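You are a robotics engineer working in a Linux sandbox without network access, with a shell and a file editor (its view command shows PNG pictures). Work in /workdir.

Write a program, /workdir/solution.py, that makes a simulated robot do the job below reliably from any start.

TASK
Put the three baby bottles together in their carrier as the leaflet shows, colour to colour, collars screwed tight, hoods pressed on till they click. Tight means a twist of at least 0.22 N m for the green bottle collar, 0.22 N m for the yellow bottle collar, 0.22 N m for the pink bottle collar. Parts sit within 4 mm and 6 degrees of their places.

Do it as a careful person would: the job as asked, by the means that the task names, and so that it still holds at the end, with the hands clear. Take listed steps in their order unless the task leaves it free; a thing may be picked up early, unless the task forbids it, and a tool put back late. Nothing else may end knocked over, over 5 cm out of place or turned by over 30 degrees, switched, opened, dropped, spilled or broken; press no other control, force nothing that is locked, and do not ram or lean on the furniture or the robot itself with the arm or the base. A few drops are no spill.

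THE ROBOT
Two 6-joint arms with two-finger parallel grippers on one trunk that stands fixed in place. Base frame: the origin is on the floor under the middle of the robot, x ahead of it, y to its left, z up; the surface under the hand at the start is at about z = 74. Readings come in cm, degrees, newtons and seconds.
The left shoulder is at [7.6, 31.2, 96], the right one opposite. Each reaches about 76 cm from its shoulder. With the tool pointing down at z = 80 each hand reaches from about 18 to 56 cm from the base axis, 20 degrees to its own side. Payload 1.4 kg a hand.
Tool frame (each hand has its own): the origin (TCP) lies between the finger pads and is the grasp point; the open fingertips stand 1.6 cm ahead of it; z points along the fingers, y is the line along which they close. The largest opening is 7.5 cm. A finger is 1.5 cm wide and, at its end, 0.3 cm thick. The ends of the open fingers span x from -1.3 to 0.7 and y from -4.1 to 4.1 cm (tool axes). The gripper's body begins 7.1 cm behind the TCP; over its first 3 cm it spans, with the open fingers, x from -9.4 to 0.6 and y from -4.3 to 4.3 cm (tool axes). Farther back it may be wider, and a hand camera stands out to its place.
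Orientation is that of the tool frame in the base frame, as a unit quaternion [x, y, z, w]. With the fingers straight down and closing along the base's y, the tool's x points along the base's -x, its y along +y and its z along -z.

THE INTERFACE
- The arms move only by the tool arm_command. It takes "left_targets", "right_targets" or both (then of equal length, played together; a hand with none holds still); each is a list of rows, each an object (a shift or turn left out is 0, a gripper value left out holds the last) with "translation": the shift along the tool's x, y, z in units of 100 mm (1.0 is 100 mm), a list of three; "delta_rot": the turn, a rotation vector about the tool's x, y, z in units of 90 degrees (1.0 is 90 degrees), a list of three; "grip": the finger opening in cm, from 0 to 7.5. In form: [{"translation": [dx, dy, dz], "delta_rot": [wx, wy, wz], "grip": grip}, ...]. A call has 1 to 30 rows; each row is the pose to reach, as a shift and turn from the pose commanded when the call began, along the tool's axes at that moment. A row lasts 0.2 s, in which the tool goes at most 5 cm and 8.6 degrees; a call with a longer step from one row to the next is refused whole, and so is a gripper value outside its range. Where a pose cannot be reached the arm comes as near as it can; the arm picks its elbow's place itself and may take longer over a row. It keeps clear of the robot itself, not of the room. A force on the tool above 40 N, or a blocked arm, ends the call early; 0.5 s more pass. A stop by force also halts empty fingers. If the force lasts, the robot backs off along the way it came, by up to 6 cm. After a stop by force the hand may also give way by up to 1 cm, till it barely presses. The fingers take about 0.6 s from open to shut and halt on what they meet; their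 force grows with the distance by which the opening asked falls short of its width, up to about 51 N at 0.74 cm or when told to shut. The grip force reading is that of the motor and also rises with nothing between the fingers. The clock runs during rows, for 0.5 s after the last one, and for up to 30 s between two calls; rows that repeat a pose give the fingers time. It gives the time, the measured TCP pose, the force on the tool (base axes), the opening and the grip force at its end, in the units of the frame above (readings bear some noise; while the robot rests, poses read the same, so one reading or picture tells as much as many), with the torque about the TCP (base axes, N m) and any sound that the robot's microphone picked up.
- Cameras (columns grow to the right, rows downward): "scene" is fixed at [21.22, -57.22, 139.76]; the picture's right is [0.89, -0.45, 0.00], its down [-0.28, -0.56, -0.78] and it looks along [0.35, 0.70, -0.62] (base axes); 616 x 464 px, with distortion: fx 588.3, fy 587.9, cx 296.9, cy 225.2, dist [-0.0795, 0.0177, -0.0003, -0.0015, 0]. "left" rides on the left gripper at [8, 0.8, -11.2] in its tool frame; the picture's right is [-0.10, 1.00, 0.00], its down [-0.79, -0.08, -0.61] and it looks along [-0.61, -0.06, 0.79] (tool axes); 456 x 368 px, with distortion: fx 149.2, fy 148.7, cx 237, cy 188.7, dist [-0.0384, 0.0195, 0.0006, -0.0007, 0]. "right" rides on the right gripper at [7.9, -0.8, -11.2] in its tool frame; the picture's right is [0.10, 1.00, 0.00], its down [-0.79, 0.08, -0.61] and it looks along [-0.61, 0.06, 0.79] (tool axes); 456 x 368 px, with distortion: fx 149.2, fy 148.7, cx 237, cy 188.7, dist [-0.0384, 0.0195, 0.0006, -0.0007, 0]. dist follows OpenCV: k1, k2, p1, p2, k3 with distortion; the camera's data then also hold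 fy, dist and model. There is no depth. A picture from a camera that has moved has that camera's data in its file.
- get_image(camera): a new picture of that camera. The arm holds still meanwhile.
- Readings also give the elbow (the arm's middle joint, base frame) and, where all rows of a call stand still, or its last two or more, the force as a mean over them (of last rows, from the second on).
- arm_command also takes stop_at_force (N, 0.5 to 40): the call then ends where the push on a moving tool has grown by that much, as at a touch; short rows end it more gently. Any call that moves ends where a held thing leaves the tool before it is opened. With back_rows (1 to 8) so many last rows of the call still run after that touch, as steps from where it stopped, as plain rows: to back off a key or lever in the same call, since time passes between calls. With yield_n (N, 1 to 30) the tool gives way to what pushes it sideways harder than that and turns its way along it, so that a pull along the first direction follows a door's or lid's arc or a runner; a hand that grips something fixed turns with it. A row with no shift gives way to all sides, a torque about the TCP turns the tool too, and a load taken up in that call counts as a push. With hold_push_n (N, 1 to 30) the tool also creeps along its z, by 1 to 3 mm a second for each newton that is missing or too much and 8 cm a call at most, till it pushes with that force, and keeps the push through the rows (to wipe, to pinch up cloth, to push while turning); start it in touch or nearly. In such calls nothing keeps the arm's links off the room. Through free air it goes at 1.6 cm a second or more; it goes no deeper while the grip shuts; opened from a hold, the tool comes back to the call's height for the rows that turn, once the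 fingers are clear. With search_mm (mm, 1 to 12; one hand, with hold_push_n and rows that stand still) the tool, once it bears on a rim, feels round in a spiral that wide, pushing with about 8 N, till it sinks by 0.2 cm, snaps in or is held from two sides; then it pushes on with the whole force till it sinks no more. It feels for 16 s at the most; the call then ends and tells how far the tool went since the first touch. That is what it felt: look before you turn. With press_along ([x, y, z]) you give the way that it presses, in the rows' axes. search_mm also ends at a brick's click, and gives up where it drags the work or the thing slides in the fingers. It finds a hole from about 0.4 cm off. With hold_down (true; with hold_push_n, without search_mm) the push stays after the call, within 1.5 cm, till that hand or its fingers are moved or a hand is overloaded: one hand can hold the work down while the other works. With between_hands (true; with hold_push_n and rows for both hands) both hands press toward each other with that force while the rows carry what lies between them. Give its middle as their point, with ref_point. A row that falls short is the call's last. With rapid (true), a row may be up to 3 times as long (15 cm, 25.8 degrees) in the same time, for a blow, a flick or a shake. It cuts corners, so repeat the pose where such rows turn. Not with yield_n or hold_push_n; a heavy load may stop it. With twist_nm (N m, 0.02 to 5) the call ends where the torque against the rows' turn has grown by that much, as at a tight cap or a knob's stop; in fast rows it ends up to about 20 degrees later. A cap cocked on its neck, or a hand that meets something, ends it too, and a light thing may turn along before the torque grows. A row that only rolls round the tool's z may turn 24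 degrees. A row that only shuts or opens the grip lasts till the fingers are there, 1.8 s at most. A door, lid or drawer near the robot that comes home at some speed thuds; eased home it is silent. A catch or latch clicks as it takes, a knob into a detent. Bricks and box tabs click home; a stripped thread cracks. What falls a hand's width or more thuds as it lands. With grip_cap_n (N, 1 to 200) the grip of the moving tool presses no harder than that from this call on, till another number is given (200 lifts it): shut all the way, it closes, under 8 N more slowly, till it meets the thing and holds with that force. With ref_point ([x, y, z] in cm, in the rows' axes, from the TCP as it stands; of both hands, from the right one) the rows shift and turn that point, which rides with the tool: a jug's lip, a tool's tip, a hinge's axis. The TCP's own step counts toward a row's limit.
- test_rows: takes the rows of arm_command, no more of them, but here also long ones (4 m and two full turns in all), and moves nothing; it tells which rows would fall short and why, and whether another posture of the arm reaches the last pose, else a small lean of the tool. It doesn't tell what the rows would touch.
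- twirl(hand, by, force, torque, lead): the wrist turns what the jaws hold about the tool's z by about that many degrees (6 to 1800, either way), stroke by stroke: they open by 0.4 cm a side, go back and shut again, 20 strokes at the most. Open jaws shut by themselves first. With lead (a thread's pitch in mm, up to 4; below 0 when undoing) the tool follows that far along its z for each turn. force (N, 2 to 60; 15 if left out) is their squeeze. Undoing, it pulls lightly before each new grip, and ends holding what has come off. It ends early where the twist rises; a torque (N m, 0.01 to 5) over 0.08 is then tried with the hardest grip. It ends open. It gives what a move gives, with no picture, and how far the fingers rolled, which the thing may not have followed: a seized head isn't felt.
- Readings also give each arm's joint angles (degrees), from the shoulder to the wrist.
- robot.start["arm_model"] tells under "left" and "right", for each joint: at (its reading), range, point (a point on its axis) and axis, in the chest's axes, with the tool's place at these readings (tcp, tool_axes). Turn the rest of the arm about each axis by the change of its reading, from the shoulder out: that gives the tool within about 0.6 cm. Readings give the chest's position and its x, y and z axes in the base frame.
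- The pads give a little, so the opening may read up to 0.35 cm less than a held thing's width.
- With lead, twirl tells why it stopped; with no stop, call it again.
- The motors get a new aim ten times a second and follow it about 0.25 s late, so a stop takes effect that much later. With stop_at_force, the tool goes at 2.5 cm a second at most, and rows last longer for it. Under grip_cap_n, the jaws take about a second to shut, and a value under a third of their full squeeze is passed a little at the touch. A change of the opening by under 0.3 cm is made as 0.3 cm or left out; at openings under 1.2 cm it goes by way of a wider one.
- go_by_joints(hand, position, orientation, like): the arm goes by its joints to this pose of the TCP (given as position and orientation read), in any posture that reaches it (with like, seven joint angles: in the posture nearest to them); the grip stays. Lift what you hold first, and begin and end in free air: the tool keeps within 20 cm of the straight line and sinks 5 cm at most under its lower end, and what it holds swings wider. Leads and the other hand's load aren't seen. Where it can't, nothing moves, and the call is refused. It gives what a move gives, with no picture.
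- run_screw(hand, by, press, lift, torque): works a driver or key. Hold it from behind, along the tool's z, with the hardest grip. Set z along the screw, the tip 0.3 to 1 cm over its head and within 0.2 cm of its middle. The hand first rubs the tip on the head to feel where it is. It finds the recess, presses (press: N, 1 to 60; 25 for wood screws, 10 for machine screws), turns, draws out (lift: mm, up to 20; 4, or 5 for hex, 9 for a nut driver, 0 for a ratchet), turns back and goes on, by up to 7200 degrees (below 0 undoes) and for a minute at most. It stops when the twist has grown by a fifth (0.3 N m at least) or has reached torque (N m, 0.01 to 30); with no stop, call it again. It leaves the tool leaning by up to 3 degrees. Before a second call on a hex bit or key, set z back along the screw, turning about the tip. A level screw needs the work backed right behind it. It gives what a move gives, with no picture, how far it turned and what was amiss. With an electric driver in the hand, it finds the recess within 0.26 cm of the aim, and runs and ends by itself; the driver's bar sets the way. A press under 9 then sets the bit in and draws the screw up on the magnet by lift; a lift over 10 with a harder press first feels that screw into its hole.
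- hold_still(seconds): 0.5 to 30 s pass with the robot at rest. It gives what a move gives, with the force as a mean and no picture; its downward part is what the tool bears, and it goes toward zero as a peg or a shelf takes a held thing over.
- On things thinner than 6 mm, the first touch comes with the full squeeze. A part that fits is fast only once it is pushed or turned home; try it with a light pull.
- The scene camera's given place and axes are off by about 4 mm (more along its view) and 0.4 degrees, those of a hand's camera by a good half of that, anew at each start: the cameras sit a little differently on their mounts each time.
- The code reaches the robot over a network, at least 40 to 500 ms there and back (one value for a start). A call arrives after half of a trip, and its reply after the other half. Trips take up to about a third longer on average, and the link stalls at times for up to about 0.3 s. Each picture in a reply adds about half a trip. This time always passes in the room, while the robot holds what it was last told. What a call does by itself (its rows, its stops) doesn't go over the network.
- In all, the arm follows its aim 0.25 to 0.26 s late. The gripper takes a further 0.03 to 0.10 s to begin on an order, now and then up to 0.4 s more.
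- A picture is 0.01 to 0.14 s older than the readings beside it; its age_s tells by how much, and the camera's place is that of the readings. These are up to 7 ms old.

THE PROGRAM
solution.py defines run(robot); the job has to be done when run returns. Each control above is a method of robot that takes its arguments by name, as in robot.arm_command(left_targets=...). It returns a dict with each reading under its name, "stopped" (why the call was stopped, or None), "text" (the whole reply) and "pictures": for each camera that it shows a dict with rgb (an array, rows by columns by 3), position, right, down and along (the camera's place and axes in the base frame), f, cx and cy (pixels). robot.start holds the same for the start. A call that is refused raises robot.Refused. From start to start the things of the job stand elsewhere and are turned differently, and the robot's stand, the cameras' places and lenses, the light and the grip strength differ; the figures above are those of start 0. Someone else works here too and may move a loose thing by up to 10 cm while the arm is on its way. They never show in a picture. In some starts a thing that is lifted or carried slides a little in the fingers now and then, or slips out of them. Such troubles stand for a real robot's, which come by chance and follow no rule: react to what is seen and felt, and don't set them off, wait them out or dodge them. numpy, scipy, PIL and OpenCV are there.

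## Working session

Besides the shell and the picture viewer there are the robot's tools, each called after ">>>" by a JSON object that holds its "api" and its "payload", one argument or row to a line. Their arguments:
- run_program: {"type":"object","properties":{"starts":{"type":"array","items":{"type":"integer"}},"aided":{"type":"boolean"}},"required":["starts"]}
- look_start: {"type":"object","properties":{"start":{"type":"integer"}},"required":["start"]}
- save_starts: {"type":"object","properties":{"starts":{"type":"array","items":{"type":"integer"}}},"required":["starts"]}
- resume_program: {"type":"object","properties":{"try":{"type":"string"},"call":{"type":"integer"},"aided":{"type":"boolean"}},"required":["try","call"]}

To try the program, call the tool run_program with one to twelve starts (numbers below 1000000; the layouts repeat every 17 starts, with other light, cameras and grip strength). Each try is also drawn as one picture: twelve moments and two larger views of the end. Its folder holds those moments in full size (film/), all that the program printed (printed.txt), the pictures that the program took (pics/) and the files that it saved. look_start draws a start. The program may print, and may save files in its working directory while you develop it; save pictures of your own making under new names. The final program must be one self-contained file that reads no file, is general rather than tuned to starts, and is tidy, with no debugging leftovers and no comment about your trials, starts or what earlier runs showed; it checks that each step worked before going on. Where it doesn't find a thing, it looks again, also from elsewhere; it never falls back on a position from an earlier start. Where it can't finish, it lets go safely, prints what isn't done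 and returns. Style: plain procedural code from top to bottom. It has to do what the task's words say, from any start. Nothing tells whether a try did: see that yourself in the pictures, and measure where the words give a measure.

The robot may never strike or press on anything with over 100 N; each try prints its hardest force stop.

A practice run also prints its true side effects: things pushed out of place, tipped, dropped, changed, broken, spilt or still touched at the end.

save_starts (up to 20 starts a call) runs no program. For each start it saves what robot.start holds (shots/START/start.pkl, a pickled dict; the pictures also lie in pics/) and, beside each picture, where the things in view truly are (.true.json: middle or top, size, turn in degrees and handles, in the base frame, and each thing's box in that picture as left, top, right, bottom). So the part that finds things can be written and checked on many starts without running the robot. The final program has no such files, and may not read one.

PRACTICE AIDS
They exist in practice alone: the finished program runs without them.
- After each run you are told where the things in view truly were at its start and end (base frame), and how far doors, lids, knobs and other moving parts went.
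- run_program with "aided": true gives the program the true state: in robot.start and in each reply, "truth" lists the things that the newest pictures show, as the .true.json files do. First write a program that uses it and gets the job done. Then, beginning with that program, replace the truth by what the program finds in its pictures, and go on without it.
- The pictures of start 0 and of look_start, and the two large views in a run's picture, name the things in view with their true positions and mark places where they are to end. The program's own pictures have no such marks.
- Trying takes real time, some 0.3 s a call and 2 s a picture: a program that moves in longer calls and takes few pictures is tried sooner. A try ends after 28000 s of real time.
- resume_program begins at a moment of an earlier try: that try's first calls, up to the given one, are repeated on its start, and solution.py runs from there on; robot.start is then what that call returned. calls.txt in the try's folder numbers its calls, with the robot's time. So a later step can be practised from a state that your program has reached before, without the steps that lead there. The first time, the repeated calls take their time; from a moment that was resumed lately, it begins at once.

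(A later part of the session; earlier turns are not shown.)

```bash
cd /workdir && ls && wc -l src/*.py && cat mk.sh && cat src/a_head.py src/b_est.py
```

```text
dev
mk.sh
old
pics
runs
shots
solution.py
src
start0
trace.txt
view
  168 src/a_head.py
  175 src/b_est.py
  372 src/c_vis.py
   94 src/d_room.py
  178 src/e_move.py
  112 src/f_look.py
  209 src/g_plan.py
  448 src/h_task.py
 1756 total
cd /workdir; cat src/*.py > dev/prog.py
"""Put three baby bottles together in their carrier.

Every picture corrects one joint estimate of the parts' poses and of the arms' and cameras'
errors. Each part is then fetched, lined up over its seat by sight, set down and checked.
Lengths are in cm, forces in N, torques in N m and angles in degrees.
"""
import cv2
import numpy as np
from scipy import ndimage
from scipy.optimize import linear_sum_assignment
from scipy.spatial import ConvexHull
from scipy.spatial.transform import Rotation


class Record:
    """A plain bundle of named values."""

    def __init__(self, **fields):
        vars(self).update(fields)


# ---------------------------------------------------------------- the parts

TABLE = 74.0
COLOURS = ('green', 'yellow', 'pink')
STEPS = ('bottle', 'vent', 'teat', 'collar', 'hood')

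# The coloured body of each part as (radius, height) corners, from foot to top.
PROFILE = {kind: np.array(corners, float) for kind, corners in {
    'ring': [(0, 2.8), (3.22, 2.8), (3.26, 3.8), (0, 3.8)],
    'bottle': [(0, 0), (2.31, 0), (2.67, .65), (2.7, 7.9), (0, 7.9)],
    'vent': [(0, 0), (.4, 0), (.5, 5.4), (1.21, 6.55), (1.3, 7.75), (1.71, 8.6), (1.74, 9), (0, 9)],
    'teat': [(0, 0), (1.06, 0), (1.07, .4), (1.73, .44), (1.74, .7), (1.22, .72), (1.21, 1.6), (.64, 2.73),
             (.56, 3.9), (.38, 4.2), (0, 4.2)],
    'collar': [(0, 0), (2.34, 0), (2.33, 1.88), (2.08, 1.95), (2.05, 2.38), (1.8, 2.64), (0, 2.64)],
    'hood': [(0, 0), (2.25, 0), (2.24, 1.9), (2.08, 3.35), (1.72, 3.95), (0, 3.95)],
}.items()}
# The whole body, where it is more than the coloured one.
SOLID = {**PROFILE, 'ring': np.array([(0, 0), (3.26, 0), (3.26, 3.8), (0, 3.8)]),
         'bottle': np.array([(0, 0), (2.7, 0), (2.7, 8), (1.8, 9.5), (1.8, 11.2), (0, 11.2)])}
BORE = {'ring': 2.85, 'bottle': 2.5, 'collar': 1.2}
# The height of its foot and the slope of its axis when a part lies on its side.
LYING = {'bottle': (2.7, 0), 'vent': (.4, 9), 'teat': (1.87, -20), 'collar': (2.34, 0), 'hood': (2.25, 0)}
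POCKET_FLOOR, STAND_FLOOR = 0.7, 0.8

# ---------------------------------------------------------------- the robot

SIDE = {'left': 1.0, 'right': -1.0}
JOINT_RANGE = np.array([(-148, 173), (-88, 118), (28, 175), (-88, 88), (2, 178), (-118, 118)], float)
UPPER_ARM, FOREARM, ELBOW_BEND, WRIST_LINK = 26.4, 25.222, 13.76, 7.4
WRIST_TO_TCP = np.array([4.4, 0, 16.63])
COMPLIANCE = np.array([.14, .24, .14, 3, 3, 5.2])       # degrees per N m
PAD = np.array([-.2, 0, .8])                            # where the pads take hold, in the tool frame
OPEN = 7.5
UP, EYE = np.array([0, 0, 1.]), np.eye(3)


# ---------------------------------------------------------------- geometry

def unit(v):
    return v / np.maximum(np.linalg.norm(v, axis=-1, keepdims=True), 1e-9)


def ramp(x, low, high):
    return np.clip((x - low) / (high - low), 0, 1)


def angle_between(a, b):
    return np.degrees(np.arccos(np.clip(a @ b, -1, 1)))


def turn(vector):
    """The rotation about a vector whose length is the angle."""
    return cv2.Rodrigues(np.radians(np.asarray(vector, float)))[0]


def frame_about(axis, across=EYE[1]):
    """Axes with z along `axis` and y as near to `across` as can be."""
    y = unit(across - (across @ axis) * axis + 1e-6 * np.roll(across, 1))
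    return np.column_stack([np.cross(y, axis), y, axis])


def lying_axes(kind, yaw):
    """The axes of a part that lies with its top toward `yaw`; y is level."""
    return turn([0, 0, yaw]) @ turn([0, 90 - LYING[kind][1], 0])


def is_upright(axes):
    return axes[2, 2] > .7


def turns(points, axes):
    """Twists (columns, about the origin) of one degree about each axis through its point."""
    return np.radians(np.vstack([np.cross(points, axes).T, np.transpose(axes)]))


def motions(point, frame):
    """Twists of the shifts along a frame's axes and of the turns about them."""
    return np.hstack([np.vstack([frame, 0 * frame]), turns(point, frame.T)])


def displaced(point, frame, twist):
    return point + twist[:3] + np.cross(twist[3:], point), turn(np.degrees(twist[3:])) @ frame


def forward(hand, q):
    """The tool's position and axes at joint angles q, and each joint's place and axis."""
    side = SIDE[hand]
    swing = turn([0, 0, -side * q[0]])
    hinge = swing[:, 1]
    pitch = np.radians([q[1], q[1] + q[2] - ELBOW_BEND, q[1] + q[2] + q[3]])
    links = np.outer(np.sin(pitch), swing[:, 0]) + np.outer(np.cos(pitch), UP)
    root = np.array([6, 30 * side, 96.])
    shoulder = root + 2 * swing[:, 0]
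    elbow, knuckle, wrist = shoulder + np.cumsum(links * [[UPPER_ARM], [FOREARM], [WRIST_LINK]], 0)
    pitched = swing @ turn([0, q[1] + q[2] + q[3], 0])
    frame = pitched @ turn([side * (90 - q[4]), 0, 0]) @ turn([0, 0, -side * q[5]])
    places = np.array([root, shoulder, elbow, knuckle, wrist, wrist])
    axes = np.array([-side * UP, hinge, hinge, hinge, -side * pitched[:, 0], -side * frame[:, 2]])
    return wrist + frame @ WRIST_TO_TCP, frame, places, axes


def inverse(hand, position, frame):
    """Joint angles for a tool pose; where that is too far, the elbow comes out at its limit."""
    side = SIDE[hand]
    wrist = position - frame @ WRIST_TO_TCP - [6, 30 * side, 96]
    swing = np.degrees(np.arctan2(wrist[1], wrist[0]))
    rest = turn([0, 0, -swing]) @ frame
    pitch = np.arctan2(rest[0, 2], rest[2, 2]) % (2 * np.pi)
    bank = np.degrees(np.arcsin(np.clip(-rest[1, 2], -1, 1)))
    rest = turn([-bank, 0, 0]) @ turn([0, -np.degrees(pitch), 0]) @ rest
    roll = np.degrees(np.arctan2(rest[1, 0], rest[0, 0]))
    out = np.hypot(wrist[0], wrist[1]) - 2 - WRIST_LINK * np.sin(pitch)
    up = wrist[2] - WRIST_LINK * np.cos(pitch)
    bend = np.arccos(np.clip((out ** 2 + up ** 2 - UPPER_ARM ** 2 - FOREARM ** 2) / (2 * UPPER_ARM * FOREARM), -1, 1))
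    bend = max(bend, np.radians(JOINT_RANGE[2, 0] - ELBOW_BEND))
    lift = np.degrees(np.arctan2(out, up) - np.arctan2(FOREARM * np.sin(bend), UPPER_ARM + FOREARM * np.cos(bend)))
    elbow = np.degrees(bend) + ELBOW_BEND
    return np.array([-side * swing, lift, elbow, np.degrees(pitch) - lift - elbow, 90 - side * bank, -side * roll])


def tool_frame(yaw, lean):
    """The tool pointing down, its fingertips leaning by `lean` toward the direction `yaw`."""
    return turn([0, 0, yaw]) @ turn([0, 180 - lean, 0])


def hand_blocks(opening):
    """The hand as blocks between two rectangles (x0, x1, y0, y1, z) in the tool frame."""
    blocks = []
    for side in (-1, 1):
        cuts = [(back, .5, side * opening / 2, side * (opening / 2 + thick), z)
                for back, thick, z in ((-.8, .3, 1.6), (-3.5, 1.3, -2), (-9.5, 2.4, -5.5), (-9.5, 2.4, -7))]
        blocks += zip(cuts, cuts[1:])
    for box, low, high in (((-9.5, .6, -4.3, 4.3), -7, -12), ((-11.9, -1.7, -3.5, 3.5), -12, -25),
                           ((6.6, 10.4, -2.6, 2.6), -9.6, -13.4)):
        blocks.append(((*box, low), (*box, high)))
    return np.array(blocks, float)


def block_points(block, spacing):
    """Points over the surface of a block."""
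    sizes = abs(block[:, 1] - block[:, 0]).max(), abs(block[:, 3] - block[:, 2]).max(), np.ptp(block, axis=0).max()
    grid = np.stack(np.meshgrid(*[np.linspace(0, 1, 2 + int(size / spacing)) for size in sizes]), -1).reshape(-1, 3)
    u, v, t = grid[(grid % 1 == 0).any(1)].T
    x0, x1, y0, y1, z = (block[0] + np.outer(t, block[1] - block[0])).T
    return np.column_stack([x0 + u * (x1 - x0), y0 + v * (y1 - y0), z])


# ---------------------------------------------------------------- the estimate

# Spreads of an arm's errors: joint offsets, sag, tool offset, root offset and a wandering rest.
WANDER = np.array([.15, .15, .15, .35, .35, .35])
ARM_SPREAD = np.r_[.4, 1.2, 1.2, 1.5, 1.2, 1.5, .7, 1.2, .5, 2, [.25] * 3, .6, .6, 1.2, [.2] * 3, [.2] * 3, WANDER]
# Spreads of a camera's place, its axes and the shift of edges in its pictures (pixels).
HAND_CAMERA_SPREAD = np.r_[[.16] * 3, [.25] * 3, .25]
SCENE_CAMERA_SPREAD = np.r_[.4, .4, .7, [.4] * 3, .25]
# A part's unknowns are its shift (3), its tilt (2) and how far the fingers flatten it.
# These are the ways, and the spreads, by which they may change.
STANDING = np.array([.7, .7, 0, 0, 0])
ON_ITS_SIDE = np.array([0, .7, .7, 8, 0])
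SEATED = np.array([.4, .4, .6, 12, 12])
SLIDING = np.array([.2, .06, .7, 1.2, 8])
UNEVEN = np.array([.03, .03, .03, .1, .1, 0])


def add_unknowns(job, spread):
    """Extend the estimate; returns the indices of the new unknowns."""
    first = len(job.mean)
    job.mean = np.r_[job.mean, np.zeros(len(spread))]
    job.cov = np.pad(job.cov, (0, len(spread)))
    slots = np.arange(first, len(job.mean))
    loosen(job, slots, spread)
    return slots


def loosen(job, slots, spread):
    job.cov[slots, slots] += np.square(spread)


def reset(job, slots, spread):
    job.mean[slots] = job.cov[slots] = job.cov[:, slots] = 0
    loosen(job, slots, spread)


def pin(job, rows, misses, spread):
    """Take in that rows @ (a change of the estimate) should come to `misses`."""
    gain = job.cov @ rows.T @ np.linalg.inv(rows @ job.cov @ rows.T + np.diag(np.square(spread)))
    job.mean += gain @ misses
    job.cov -= gain @ rows @ job.cov


def read(job, reply):
    """Take in the readings; the wandering part of an arm's error fades as the arm moves."""
    for hand, arm in job.arms.items():
        q = inverse(hand, np.array(reply[hand + '_position']), Rotation.from_quat(reply[hand + '_orientation']).as_matrix())
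        moved, arm.q = q - arm.q, q
        arm.opening = reply[hand + '_opening']
        arm.force, arm.torque = np.array(reply[hand + '_wrist_force']), np.array(reply[hand + '_torque'])
        keep, slots = np.exp(-np.abs(moved).max() / 40), arm.slots[-6:]
        job.mean[slots] *= keep
        job.cov[slots] *= keep
        job.cov[:, slots] *= keep
        loosen(job, slots, WANDER * np.sqrt(1 - keep ** 2))


def arm_errors(hand, q):
    """The tool's pose as read at q, and the twist that each of the arm's errors adds."""
    position, frame, places, axes = forward(hand, q)
    joints = turns(places, axes)
    weight = np.cross(position - frame @ [3.5, 0, 11] - places, -UP)
    weight[1:3] += 1.2 * np.cross(places[3] - places[1:3], -UP)
    weight[1] += 1.2 * np.cross(places[2] - places[1], -UP)
    sag = joints[:, 1:5] * (weight * axes).sum(1)[1:5] / [50, 50, 5, 5]
    return position, frame, np.hstack([joints, sag, motions(position, frame), motions(places[0], EYE), motions(position, EYE)])


def tool_pose(job, hand, q=None):
    """Where the tool truly is at joint readings q (the present ones if left out)."""
    arm = job.arms[hand]
    position, frame, errors = arm_errors(hand, arm.q if q is None else q)
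    return displaced(position, frame, errors @ job.mean[arm.slots])


def tool_twists(job, hand):
    """How the tool moves with each unknown; nothing moves for no hand."""
    twists = np.zeros((6, len(job.mean)))
    if hand:
        twists[:, job.arms[hand].slots] = arm_errors(hand, job.arms[hand].q)[2]
    return twists


def joints_for(job, hand, position, frame):
    """The joint readings at which the tool truly has this pose."""
    q = inverse(hand, position, frame)
    for _ in range(2):
        read_position, read_frame, errors = arm_errors(hand, q)
        true_position, true_frame = displaced(read_position, read_frame, errors @ job.mean[job.arms[hand].slots])
        q = inverse(hand, position - true_position + read_position, read_frame @ true_frame.T @ frame)
    return q


def carrier_pose(job, hand):
    """The frame that a part's pose is kept in: the tool's if a hand holds it, else the base's."""
    return tool_pose(job, hand) if hand else (np.zeros(3), EYE)


def own_pose(job, part):
    """A part's foot and axes in the frame that it is kept in."""
    change = job.mean[part.slots]
    return part.origin + part.frame @ change[:3], turn(part.frame[:, :2] @ change[3:5]) @ part.frame


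def part_pose(job, part):
    """A part's foot and axes in the base frame."""
    position, frame = carrier_pose(job, part.hand)
    foot, axes = own_pose(job, part)
    return position + frame @ foot, frame @ axes


def part_twists(job, part):
    twists = tool_twists(job, part.hand)
    twists[:, part.slots[:5]] = motions(*part_pose(job, part))[:, :5]
    return twists


def restate(job, part, hand, foot, axis, twists):
    """Give a part this pose, which moves with the unknowns by these twists. From now on it is
    kept in this hand's frame, or with no hand in the base frame."""
    position, frame = carrier_pose(job, hand)
    axes = frame_about(axis, frame[:, 1])
    change = np.eye(len(job.mean))
    change[part.slots[:5]] = np.linalg.solve(motions(foot, axes), twists - tool_twists(job, hand))[:5]
    change[part.slots[5]] = 0
    job.cov = change @ job.cov @ change.T
    job.mean[part.slots] = 0
    part.hand, part.origin, part.frame = hand, frame.T @ (foot - position), frame.T @ axes


def hand_over(job, part, hand):
    foot, axes = part_pose(job, part)
    restate(job, part, hand, foot, axes[:, 2], part_twists(job, part))


def shake(job, part, spread):
    """Allow for the part having shifted, and tilted about the place where it is gripped."""
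    effect = np.eye(5)
    if part.hand:
        effect[0, 4], effect[1, 3] = np.radians(GRIP[part.kind].height) * np.array([-1, 1])
    job.cov[np.ix_(part.slots[:5], part.slots[:5])] += effect @ np.diag(np.square(spread)) @ effect.T


def shake_carrier(job, spread):
    """Allow for the carrier having shifted and turned with all that is in it."""
    targets = [target for target in job.targets.values() if target.known]
    feet, effect = np.array([part_pose(job, target)[0] for target in targets]), np.zeros((len(job.mean), 3))
    for target, foot in zip(targets, feet):
        moves = np.column_stack([EYE[0], EYE[1], np.cross(UP, foot - feet.mean(0)) / 10])
        effect[target.slots[:3]] = target.frame.T @ moves * spread
        shake(job, target, STANDING * min(spread, .1))
    job.cov += effect @ effect.T


def put_at(job, part, foot, axes, doubt=1):
    """Start the estimate of a part that rests on the table afresh."""
    part.hand, part.over, part.origin, part.frame, part.known = None, None, foot, axes, True
    part.play = STANDING if is_upright(axes) else ON_ITS_SIDE
    reset(job, part.slots, UNEVEN)
    shake(job, part, doubt * part.play)


def camera_pose(job, picture):
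    """Where the camera of a picture just taken truly is, and how it moves with each unknown."""
    eye, axes = picture.given
    twists = tool_twists(job, picture.hand)
    if picture.hand:
        read_position, read_frame = forward(picture.hand, job.arms[picture.hand].q)[:2]
        position, frame = tool_pose(job, picture.hand)
        eye, axes = position + frame @ read_frame.T @ (eye - read_position), frame @ read_frame.T @ axes
    mount = motions(eye, axes)
    twists[:, picture.slots[:6]] = mount
    return (*displaced(eye, axes, mount @ job.mean[picture.slots[:6]]), twists)
```

```bash
cd /workdir && cat src/c_vis.py src/d_room.py
```

```text
# ---------------------------------------------------------------- pictures

def colour_maps(image):
    """How much each pixel looks like each colour, judged against the table's wood."""
    smooth = cv2.GaussianBlur(image, (0, 0), .6)
    logs = np.log(smooth + 8)
    red, blue = logs[..., 0] - logs[..., 1], logs[..., 2] - logs[..., 1]
    wood = (red > .1) & (red < .55) & (blue < -.22) & (blue > -.7) & (smooth[..., 1] > 60)
    if wood.sum() < 100:
        wood[:] = True
    red, blue = red - np.median(red[wood]), blue - np.median(blue[wood])
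    light = smooth.max(-1) / max(np.median(smooth[wood][:, 1]), 1)
    lit = ramp(light, .2, .35)
    maps = {
        'green': ramp(-red, .28, .5) * ramp(blue + .35 * red, -.05, -.2) * lit,
        'pink': ramp(blue + .5 * red, .28, .45) * ramp(red, -.14, 0) * ramp(blue, .12, .3) * lit,
        'yellow': ramp(-blue - .6 * red, .15, .42) * ramp(red, -.42, -.3) * ramp(light, .3, .5),
        'blue': ramp(blue - red, .64, .98) * ramp(blue + .2 * red, .23, .4) * lit,
        'white': ramp(blue - red, .15, .34) * ramp(np.hypot(red + .16, blue - .29), .36, .24) * ramp(light, .62, .85),
        'dark': ramp(light, .72, .58) * ramp(np.hypot(red + .18, blue - .33), .3, .2),
        'wood': ramp(np.hypot(red - .03, blue + .03), .2, .14) * ramp(light, .55, .7),
    }
    maps['plain'] = (1 - sum(maps[name] for name in COLOURS + ('blue', 'wood'))).clip(0)
    maps['shade'] = np.dstack([.6 * logs.mean(-1), 1.2 * red, 1.2 * blue])
    return {name: values.astype(np.float32) for name, values in maps.items()}


def project(picture, points):
    """Pixels of points; those far off the camera's axis land outside the picture."""
    local = (points - picture.eye) @ picture.axes
    depth = np.maximum(local[..., 2], .05 * np.abs(local).sum(-1) + 1e-6)
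    x, y = local[..., 0] / depth, local[..., 1] / depth
    k1, k2, p1, p2, k3 = picture.distortion
    r2 = x * x + y * y
    gain = 1 + np.minimum(r2, 4) * (k1 + np.minimum(r2, 4) * (k2 + np.minimum(r2, 4) * k3))
    return picture.centre + picture.focal * np.stack([x * gain + 2 * p1 * x * y + p2 * (r2 + 2 * x * x),
                                                      y * gain + 2 * p2 * x * y + p1 * (r2 + 2 * y * y)], -1)


def sample(image, pixels):
    """Interpolated values at a row or a grid of pixels; zero outside the picture."""
    if not pixels.size:
        return np.zeros(pixels.shape[:-1] + image.shape[2:])
    grid = np.ascontiguousarray(pixels, np.float32).reshape(len(pixels), -1, 2)
    return cv2.remap(image, grid, None, cv2.INTER_LINEAR).reshape(pixels.shape[:-1] + image.shape[2:])


def robot_bodies(job, camera):
    """Corner points of the robot's convex bodies, but for the camera that is looking."""
    bodies = [block_points(np.array([(-8, 15.5, -42, 42, 84), (-8, 15.5, -42, 42, 87)], float), 99)]
    for hand, arm in job.arms.items():
        position, frame = tool_pose(job, hand)
        blocks = hand_blocks(arm.opening)
        bodies += [position + block_points(block, 99) @ frame.T for block in (blocks[:-1] if hand == camera else blocks)]
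        places = forward(hand, arm.q)[2]
        for start, end in zip(places[1:4], places[2:5]):
            bodies.append(np.vstack([place + 4.5 * np.vstack([EYE, -EYE]) for place in (start, end)]))
    return bodies


def free_depth(job, picture):
    """For each pixel, how far one sees before the robot or something big and dark is in the way."""
    height, width = picture.image.shape[:2]
    pixels = np.stack(np.meshgrid(np.arange(1, width, 3.), np.arange(1, height, 3.)), -1)
    flat = cv2.undistortPoints(((pixels - picture.centre) / picture.focal).reshape(-1, 1, 2), EYE, picture.distortion)
    rays = unit(np.c_[flat[:, 0], np.ones(len(flat))] @ picture.axes.T).astype(np.float32)
    depth = np.full(len(rays), 999, np.float32)
    for corners in robot_bodies(job, picture.hand):
        planes = np.unique(ConvexHull(corners - picture.eye).equations.round(4), axis=0).astype(np.float32)
        slope = planes[:, :3] @ rays.T + 1e-9
        crossing = -planes[:, 3:] / slope
        enter, leave = np.where(slope < 0, crossing, 0).max(0), np.where(slope > 0, crossing, 999).min(0)
        depth = np.where((enter > 0) & (enter < leave), np.minimum(depth, enter), depth)
    depth = cv2.resize(depth.reshape(pixels.shape[:2]), None, fx=3, fy=3, interpolation=cv2.INTER_NEAREST)
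    depth = cv2.copyMakeBorder(depth, 0, 3, 0, 3, cv2.BORDER_REPLICATE)[:height, :width]
    patches = ndimage.label(cv2.morphologyEx(picture.maps['dark'], cv2.MORPH_OPEN, np.ones((5, 5))) > .5)[0]
    depth[(patches > 0) & (np.bincount(patches.ravel())[patches] > 2500)] = 0
    return cv2.erode(depth, np.ones((5, 5)), borderValue=0)


def take_picture(job, camera):
    shot = job.robot.get_image(camera=camera)['pictures'][camera]
    left, _, right = np.linalg.svd(np.array([shot['right'], shot['down'], shot['along']], float).T)
    image = shot['rgb'].astype(np.float32)
    picture = Record(hand=camera if camera in SIDE else None, slots=job.cameras[camera], image=image,
                     maps=colour_maps(image), given=(np.array(shot['position'], float), left @ right),
                     focal=np.array([shot['f'], shot['fy']]), centre=np.array([shot['cx'], shot['cy']]),
                     distortion=np.array(shot['dist'], float))
    picture.eye, picture.axes, _ = camera_pose(job, picture)
    picture.depth = free_depth(job, picture)
    return picture


def in_view(picture, points):
    return sample(picture.depth, project(picture, points)) > np.linalg.norm(points - picture.eye, axis=-1)


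# ---------------------------------------------------------------- outlines

# By how many pixels a whole outline may be found shifted (two ways) or swollen.
OUTLINE_SPREAD = np.array([.17, .17, .45])


def ray_hits(profile, foot, axis, eye, points):
    """How far each ray from the eye through a point runs till it meets a round body."""
    rays, start = unit(points - eye), eye - foot
    rise = rays @ axis + 1e-9
    across, off = rays - np.outer(rise, axis), start - (start @ axis) * axis
    a, b, c = (across ** 2).sum(1) + 1e-9, across @ off, off @ off
    root = np.sqrt(np.maximum(b * b - a * (c - profile[:, 0].max() ** 2), 0))
    ends = (profile[[0, -1], 1, None] - start @ axis) / rise
    near, far = np.maximum((-b - root) / a, ends.min(0)).clip(0), np.minimum((root - b) / a, ends.max(0))
    hit, distance = far > near, np.full(len(points), np.inf)
    t = near[hit, None] + (far - near)[hit, None] * np.linspace(.01, .99, 24)
    radius = np.interp(start @ axis + rise[hit, None] * t, profile[1:-1, 1], profile[1:-1, 0])
    distance[hit] = np.where(c + 2 * b[hit, None] * t + a[hit, None] * t * t < radius ** 2, t, np.inf).min(1)
    return distance


def arc(radius, height, start, end, sense, spacing):
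    """Outline rows (radius, height, bearing, tangent) along part of a circle."""
    count = int(round((end - start) * radius / spacing))
    return [(radius, height, start + (end - start) * (i + .5) / count, 0, 0, sense) for i in range(count)]


def outline(kind, foot, axis, eye, spacing):
    """Points on the edges of a part's colour as seen from the eye, their normals out of the colour,
    and which of them lie on the rim of its bore."""
    profile = PROFILE[kind]
    axes = frame_about(axis, np.cross(axis, unit(eye - foot)))
    out, _, above = view = (eye - foot) @ axes
    step = np.diff(profile, axis=0)
    facing = (profile[:-1, 0] * step[:, 1] + step[:, 0] * (above - profile[:-1, 1])) / (np.maximum(step[:, 1], 1e-6) * (out + 1e-6))
    limb = np.arccos(np.clip(facing, -1, 1))
    rows, last = [], len(step) - (kind == 'bottle')
    for i in range(last):
        count = max(1, int(round(np.hypot(*step[i]) / spacing))) * (abs(facing[i]) < 1)
        rows += [(*(profile[i] + step[i] * (k + .5) / count), limb[i], *unit(step[i]), 0) for k in range(count)]
        if i + 1 < last:
            rows += arc(*profile[i + 1], limb[i], limb[i + 1], 1, min(spacing, profile[i + 1, 0] / 3))
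    outer, top = len(rows), profile[-1, 1]
    if kind == 'bottle' and out > 3.5:
        rows += arc(BORE[kind], top, 0, .85 * limb[-2], -1, spacing)
    if kind == 'collar' and above > top + .25 * out:
        rows += arc(BORE[kind], top, 0, 1.5, -1, spacing)
    if kind == 'ring':
        rows += arc(BORE[kind], top, 0, 1.3, -1, spacing) + arc(BORE[kind], profile[0, 1], 1.9, np.pi, -1, spacing) * int(above > .5 * out)
    radius, height, bearing, outward, upward, around = np.reshape(rows, (-1, 6)).T
    cos, sin = np.cos(bearing), np.sin(bearing)
    points = np.c_[radius * cos, radius * sin, height]
    normals = unit(np.cross(points - view, np.c_[outward * cos - around * sin, outward * sin + around * cos, upward]))
    inner = np.arange(len(rows)) >= outer
    keep = np.isinf(ray_hits(profile, 0 * UP, UP, view, points + .08 * normals)) | inner
    if kind == 'vent' and axis[2] > .7:  # low down, the stand hides it
        keep &= foot[2] + height > TABLE + 6.2
    points, normals = (np.vstack([half[keep], half[keep] * [1, -1, 1]]) @ axes.T for half in (points, normals))
    return foot + points, normals, np.tile(inner[keep], 2)


def point_spacing(picture, place):
    return max(.2, 2 * np.linalg.norm(place - picture.eye) / picture.focal[0])


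def unhidden(picture, pieces, points, inner, colour, own=None):
    """Which points neither lie behind another piece nor blend with one of their colour."""
    clear, distance = np.ones(len(points), bool), np.linalg.norm(points - picture.eye, axis=1)
    middle = unit((points - picture.eye).sum(0))
    for piece in pieces:
        offset = piece.foot + 4 * piece.axis - picture.eye
        if piece is not own and np.linalg.norm(offset - (offset @ middle) * middle) < 12:
            clear &= ray_hits(SOLID[piece.kind] * [1.06, 1], piece.foot, piece.axis, picture.eye, points) > distance
            if piece.colour == colour:
                clear &= np.isinf(ray_hits(PROFILE[piece.kind] * [1.06, 1], piece.foot, piece.axis, picture.eye, points)) | inner
    return clear


def pieces_at(part, foot, axes):
    """The single pieces of a part at this pose; a partly built bottle has several."""
    return [Record(part=part, kind=kind, colour=colour, foot=foot + lift * axes[:, 2], axis=axes[:, 2], across=axes[:, 1])
            for kind, (colour, lift) in part.pieces.items()]


def pieces_of(job, parts):
    return [piece for part in parts for piece in pieces_at(part, *part_pose(job, part))]


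def find_edges(picture, colour, points, normals, reach):
    """Pixels from each point to the colour's edge along its normal, how clear that edge is, and its way."""
    pixels = project(picture, points)
    way = (project(picture, points + .02 * normals) - pixels) / .02
    scale = np.linalg.norm(way, axis=1)
    way /= scale[:, None]
    steps = np.arange(-reach, reach + .01, .5)
    lines = pixels[:, None] + np.arange(-reach - 2, reach + 2.01, .5)[:, None] * way[:, None]

    def sides(name):
        values = ndimage.uniform_filter1d(sample(picture.maps[name], lines), 4, axis=1, origin=-2)
        return values[:, :-8], values[:, 5:-3]

    drop = np.subtract(*sides(colour))
    if colour == 'white':  # in shadow or before something white, only a step in shade is left of its edge
        contrast = np.linalg.norm(np.subtract(*sides('shade')), axis=-1)
        drop = sides('plain')[0] * (1 - np.exp(-contrast / .1)) * (.7 + .3 * drop.clip(0))
    best = np.argmax(drop * (1 - .4 * (steps / reach) ** 2), 1)
    offset = steps[best]
    for _ in range(2):
        shades = sample(picture.image, pixels[:, None] + (offset[:, None] + np.arange(-2.25, 2.3, .5))[..., None] * way[:, None])
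        inside, outside = shades[:, :2].mean(1), shades[:, -2:].mean(1)
        grey = unit(inside + outside)
        contrast = inside - outside - .7 * grey * ((inside - outside) * grey).sum(1, keepdims=True)
        share = ((shades[:, 2:-2] - outside[:, None]) * contrast[:, None]).sum(2) / np.maximum(((inside - outside) * contrast).sum(1), 1)[:, None]
        offset = offset + np.clip((share.clip(-.15, 1.15).sum(1) - 3) / 2, -1, 1)
    clarity = ramp(drop[np.arange(len(best)), best], .25, .55) * ramp(np.linalg.norm(contrast, axis=1), 4, 14)
    return offset, clarity, way, scale


def measure_piece(job, picture, pieces, piece, twists, reach):
    """Edge offsets of one piece and how they depend on the unknowns, or None if it is out of view."""
    if not in_view(picture, piece.foot + np.outer(PROFILE[piece.kind][:, 1], piece.axis) + 2 * np.vstack([EYE, -EYE])[:, None]).any():
        return None
    points, normals, inner = outline(piece.kind, piece.foot, piece.axis, picture.eye, point_spacing(picture, piece.foot))
    sideways = (points - piece.foot) @ piece.across
    points = points - np.outer(sideways * job.mean[piece.part.slots[5]], piece.across)
    shown = in_view(picture, points) & unhidden(picture, pieces, points, inner & (piece.kind != 'ring'), piece.colour, piece)
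    if piece.kind in ('collar', 'hood') and angle_between(unit(picture.eye - piece.foot), piece.axis) > 36:
        shown &= (points - piece.foot) @ piece.axis < PROFILE[piece.kind][-1, 1] - .05  # seen aslant, the top shines
    if shown.sum() < 5:
        return None
    points, normals, sideways = points[shown], normals[shown], sideways[shown]
    offset, clarity, way, scale = find_edges(picture, piece.colour, points, normals, reach)
    rows = scale[:, None] * (np.c_[normals, np.cross(points, normals)] @ twists)
    rows[:, piece.part.slots[5]] = -scale * sideways * (normals @ piece.across)
    rows[:, picture.slots[6]] = piece.colour != 'white'
    offset -= rows[:, picture.slots[6]] * job.mean[picture.slots[6]]
    return Record(piece=piece, points=points, normals=normals, scale=scale, inner=inner[shown],  #DEV
                  rows=rows, offset=offset, clarity=clarity, bias=np.c_[way, np.ones(len(way))])


def pixel_doubt(job, picture, part, twists):
    """By about how many pixels the part may lie off its expected place in the picture."""
    foot, axes = part_pose(job, part)
    middle = foot + 3 * axes[:, 2]
    rows = (twists[:3] + np.cross(twists[3:].T, middle).T) * picture.focal[0] / np.linalg.norm(middle - picture.eye)
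    return np.sqrt(np.trace(rows @ job.cov @ rows.T))


def track(job, picture, widest=14):
    """Correct the estimate by a picture, from coarse to fine; tells each part how it was seen."""
    parts = [part for part in job.parts if part.known and not part.doubted]
    start, information, sightings = job.mean.copy(), 0 * job.cov, []
    identity = np.eye(len(start))
    for reach in [level for level in (14, 9, 6, 4, 3, 2) if level <= widest]:
        picture.eye, picture.axes, camera_twists = camera_pose(job, picture)
        twists = {part: part_twists(job, part) - camera_twists for part in parts}
        needs = {part: max(3, 2.5 * pixel_doubt(job, picture, part, twists[part])) for part in parts}
        if reach > 1.6 * max(needs.values(), default=0):
            continue
        pieces = pieces_of(job, parts)
        sightings = [measure_piece(job, picture, pieces, piece, twists[piece.part], min(reach, np.ceil(needs[piece.part])))
                     for piece in pieces if piece.kind != 'ring' or len(piece.part.pieces) == 1]
        sightings, change = [s for s in sightings if s], 0 * start
        for round_ in range(4):
            information, pull = 0 * job.cov, 0 * start
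            for s in sightings:
                misfit = (s.offset - s.rows @ change) / max(.6, reach / (2 + round_))
                weight = s.clarity / (1 + misfit ** 2) / (.25 * max(1, len(misfit) / 30))
                used = np.flatnonzero(s.rows.any(0))
                rows = np.c_[s.rows[:, used], s.offset]
                shared = s.bias.T @ (rows * weight[:, None])
                block = rows.T @ (rows * weight[:, None]) - shared.T @ np.linalg.solve(s.bias.T @ (s.bias * weight[:, None]) + np.diag(OUTLINE_SPREAD ** -2), shared)
                information[np.ix_(used, used)] += block[:-1, :-1]
                pull[used] += block[:-1, -1]
            change = np.linalg.solve(identity + job.cov @ information, job.cov @ pull + start - job.mean)
        job.mean += change
    cov = np.linalg.solve(identity + job.cov @ information, job.cov)
    job.cov = (cov + cov.T) / 2
    picture.eye, picture.axes, _ = camera_pose(job, picture)
    for part in job.parts:
        mine = [s for s in sightings if s.piece.part is part and s.piece.colour == part.colour]
        matches = np.concatenate([[]] + [s.clarity * (abs(s.offset - s.rows @ change) < 1.1) for s in mine])
        part.shown, part.fit = len(matches), matches.sum() / max(len(matches), 1)
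    return sightings


# ---------------------------------------------------------------- finding parts

GRID_STEP, CELL = .4, 10
GRID = np.stack(np.meshgrid(np.arange(14, 78, GRID_STEP), np.arange(-56, 68, GRID_STEP), indexing='ij'), -1)


def template_scores(picture, pieces, part, height, axes, wanted):
    """How well a part would match the picture with its middle over each wanted spot, and that view's weight."""
    axis, colour, half = axes[:, 2], picture.maps[part.colour], PROFILE[part.kind][1:-1, 1].mean()
    middles = np.dstack([GRID, np.full(GRID.shape[:2], height + half * axis[2])])
    feet, rays = middles - half * axis, middles - picture.eye
    weights = ramp(picture.focal[0] / np.linalg.norm(rays, axis=-1), 1.2, 5) * in_view(picture, middles)
    if part.kind == 'bottle':  # seen from its top, it shows hardly any colour
        weights *= ramp(unit(rays) @ axis, -.97, -.8)
    near_colour = sample(cv2.dilate(colour, np.ones((31, 31) if part.kind == 'ring' else (9, 9))), project(picture, middles))
    wanted, scores = wanted & (near_colour > .5) & (weights > 0), np.zeros(GRID.shape[:2])
    for corner in np.unique(np.argwhere(wanted) // CELL, axis=0) * CELL:
        spots = tuple((corner + np.argwhere(wanted[corner[0]:corner[0] + CELL, corner[1]:corner[1] + CELL])).T)
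        centre = feet[spots].mean(0)
        spacing, own, edges = 1.5 * point_spacing(picture, centre), pieces_at(part, centre, axes), []
        for piece in own:
            if piece.colour == part.colour:
                points, normals, inner = outline(piece.kind, piece.foot, axis, picture.eye, spacing)
                edges.append([values[unhidden(picture, own, points, inner, part.colour, piece)] for values in (points, normals, inner)])
        points, normals, inner = map(np.concatenate, zip(*edges))
        if len(points) < 6:
            continue
        shown = unhidden(picture, pieces, points, inner, part.colour)
        points = points + (feet[spots] - centre)[:, None]
        shown = shown & in_view(picture, points)
        inside, outside = (sample(colour, project(picture, points + sense * max(.3, .5 * spacing) * normals)) for sense in (-1, 1))
        scores[spots] = (inside * (1 - outside) * shown).sum(1) / np.maximum(shown.sum(1), .6 * len(normals))
        weights[spots] *= shown.mean(1) ** 2
        if part.kind == 'hood':  # unlike a collar, it has no hole
            scores[spots] *= .5 + .5 * sample(colour, project(picture, feet[spots][:, None] + np.outer([2, 2.6, 3.3], axis))).min(1)
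        if list(part.pieces) == ['bottle']:  # unlike a hood, it has a bare neck
            scores[spots] *= 1 - .5 * sample(colour, project(picture, feet[spots][:, None] + np.outer([10.5, 11.2], axis))).min(1)
    return scores, weights


def attitudes(job, part):
    """The heights of its foot and the axes with which a part is sought."""
    fallen = part.doubted and part.kind in LYING and part not in job.targets.values()
    return [(part.rest, EYE)] + [(TABLE + LYING[part.kind][0], lying_axes(part.kind, yaw)) for yaw in range(0, 360 * fallen, 15)]


def part_scores(job, part, pictures, pieces, free):
    """How well a part matches all pictures in each of its attitudes at each free spot."""
    scores = []
    for height, axes in attitudes(job, part):
        views = [template_scores(picture, pieces, part, height, axes, free) for picture in pictures]
        scores.append(sum(score * weight for score, weight in views) / np.maximum(sum(weight for _, weight in views), .4))
    return np.array(scores, np.float32)


def find(job, parts, pictures, threshold, near=None):
    """Search the table for these parts; those of one colour share its best spots out. Returns the poses found."""
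    def within(place, distance):
        return np.linalg.norm(GRID - place[:2], axis=-1) < distance

    others = [part for part in job.parts if part.known and not part.doubted and part not in parts]
    pieces, found = pieces_of(job, others), {}
    free = job.room[(*(GRID - ROOM_CORNER[:2]).astype(int).transpose(2, 0, 1), 2)] > 0
    if near is not None:
        free &= within(near, 14)
    for part in others:
        if not part.hand:
            free &= ~within(part_pose(job, part)[0], 4.6 if 'ring' in part.pieces else 3)
    for colour in COLOURS + ('blue', 'white'):
        group = [part for part in parts if part.colour == colour]
        alike = {(part.kind, part.doubted): part for part in group}
        alike = {key: part_scores(job, part, pictures, pieces, free) for key, part in alike.items()}
        scores, zones = [alike[part.kind, part.doubted] for part in group], []
        left = np.max([0 * free] + [score.max(0) for score in scores], 0)
        while left.max() > threshold and len(zones) < 8:
            zones.append(within(GRID[np.unravel_index(left.argmax(), left.shape)], 3.5) & (left > 0))
            left[zones[-1]] = 0
        table = np.reshape([[score[:, zone].max() for zone in zones] for score in scores], (len(group), len(zones)))
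        for i, j in zip(*linear_sum_assignment(table * (table > threshold), maximize=True)):
            group[i].score = table[i, j]  #DEV
            if table[i, j] > threshold:
                attitude, *spot = np.unravel_index((scores[i] * zones[j]).argmax(), scores[i].shape)
                (height, axes), middle = attitudes(job, group[i])[attitude], GRID[tuple(spot)]
                found[group[i]] = np.r_[middle - PROFILE[group[i].kind][1:-1, 1].mean() * axes[:2, 2], height], axes
                free &= ~within(middle, 3.5)
    return found


# ---------------------------------------------------------------- room to move

ROOM_CORNER, ROOM_SIZE = np.array([0, -80, TABLE]), (100, 160, 40)
BOARD_SLOPE, BOARD_HEIGHT = 2.4, 28
# Upright discs (radius, height) that cover each kind of part.
COVER = {'ring': [(4.5, .8), (3.3, 3.8)],
         'bottle': [(2.7, .5), (2.7, 3), (2.7, 6), (2.7, 8.7), (1.9, 11.2)],
         'vent': [(.5, 0), (.5, 2), (.5, 4), (1.3, 6.5), (1.75, 9)],
         'teat': [(1.75, .6), (1.2, 1.9), (.6, 4.15)],
         'collar': [(2.35, .3), (2.35, 2.6)],
         'hood': [(2.3, .3), (2.3, 2), (2.3, 4)]}
STAND_COVER = [(4.5, 1), (1, 5.5)]


def map_room(job, pictures):
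    """Note where the bare table shows. Wide patches without it are taken for the wall
    (beyond the table's ends) or for something that leans back as the leaflet does."""
    cells = np.dstack([*np.indices(ROOM_SIZE[:2]), np.zeros(ROOM_SIZE[:2])]) + ROOM_CORNER
    wood, views = np.zeros(ROOM_SIZE[:2]), np.full(ROOM_SIZE[:2], 1e-6)
    for picture in pictures:
        weight = in_view(picture, cells) * unit(picture.eye - cells)[..., 2] ** 4
        wood += weight * sample(picture.maps['wood'], project(picture, cells))
        views += weight
    table = ndimage.binary_opening(wood / views > .4, np.ones((2, 2)))
    for part in job.parts:
        if part.known:
            table |= np.linalg.norm(cells - part_pose(job, part)[0], axis=-1) < 4.5
    wide = ndimage.binary_opening(np.pad(~table, 12, constant_values=True), np.ones((11, 11)))[12:-12, 12:-12]
    behind = np.cumsum(wide & (np.cumsum(~wide, 0) > 8), 0)
    height = np.minimum(BOARD_SLOPE * np.cumsum(behind > 0, 0), BOARD_HEIGHT)
    height[:, ((~wide).sum(0) <= 8) & (cells[0, :, 1] > 0)] = 99
    job.room = ndimage.distance_transform_edt(np.arange(ROOM_SIZE[2]) >= height[..., None]) - .5


def obstacles(job, ignored=()):
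    """Upright cylinders (x, y, radius, top) round all that rests on the table."""
    rows = [(x, y, radius, TABLE + top) for x, y, _ in job.sockets.values() for radius, top in STAND_COVER]
    resting = [part for part in job.parts if part.known and not part.hand and part not in ignored]
    for piece in pieces_of(job, resting):
        slant = np.hypot(*piece.axis[:2])
        for radius, height in COVER[piece.kind]:
            x, y, z = piece.foot + height * piece.axis
            rows.append((x, y, radius, z + radius * slant))
    return np.reshape(rows, (-1, 4))


def hand_points(job, opening, load=None):
    """Points over the hand and what it holds, in the tool frame."""
    points = [block_points(block, 1 if block[0, 4] > -3 else 2) for block in hand_blocks(opening)]
    if load:
        foot, axes = own_pose(job, load)
        bearings = np.linspace(0, 2 * np.pi, 12, endpoint=False)
        circle = np.c_[np.cos(bearings), np.sin(bearings)] @ axes[:, :2].T
        points += [foot + height * axes[:, 2] + radius * circle for radius, height in [(COVER[load.kind][0][0], 0)] + COVER[load.kind]]
    return np.vstack(points)


def arm_points(job, hand, q, points):
    """These points of the hand, and some on the underside of the forearm, at joint readings q."""
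    position, frame = tool_pose(job, hand, q)
    elbow, knuckle, wrist = forward(hand, q)[2][2:5]
    line = np.vstack([np.linspace(elbow, knuckle, 9)[3:], (knuckle + wrist) / 2])
    underside = line[:, None] + [(0, 0, -4), (3, 0, -2.5), (-3, 0, -2.5), (0, 3, -2.5), (0, -3, -2.5)]
    return np.vstack([position + points @ frame.T, *underside])


def clearance(job, points, cylinders):
    """The gap between these points and everything but the table's top, up to 4 cm."""
    cells = np.clip(np.round(points - ROOM_CORNER).astype(int), 0, np.array(ROOM_SIZE) - 1)
    gap = min(4, job.room[tuple(cells.T)].min())
    low, high = points.min(0), points.max(0)
    margin = cylinders[:, 2:3] + 4
    near = cylinders[(cylinders[:, 3] > low[2] - 4) & ((cylinders[:, :2] > low[:2] - margin) & (cylinders[:, :2] < high[:2] + margin)).all(1)]
    if len(near):
        x, y, z = points[points[:, 2] < near[:, 3].max() + 4].T[:, :, None]
        gap = np.maximum(np.hypot(x - near[:, 0], y - near[:, 1]) - near[:, 2], z - near[:, 3]).min(initial=gap)
    return gap if low[2] > TABLE else min(gap, low[2] - TABLE)


def joint_slack(q):
    return min((q - JOINT_RANGE[:, 0]).min(), (JOINT_RANGE[:, 1] - q).min())


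def own_clearance(hand, q):
    """How far the hand stays outside the zones that the robot keeps free round its plate and shoulder."""
    position, frame, places, _ = forward(hand, q)
    centres = np.vstack([position + np.array([(0, 0, 0), (-4.2, 0, -7.2), (6.1, 0, -11.8)]) @ frame.T, places[3:5]])
    radii = np.array([0, 3.1, 0, 3.6, 1.5])
    outside = np.c_[centres[:3, 0] - 20.8, abs(centres[:3, 2] - 85.6) - 1.6]
    plate = np.linalg.norm(outside.clip(0), axis=1) + outside.max(1).clip(None, 0) - radii[:3]
    shoulder = np.linalg.norm(centres - [6, 30 * SIDE[hand], 95.3], axis=1) - radii - 10.7
    return min(plate.min(), shoulder.min())
```

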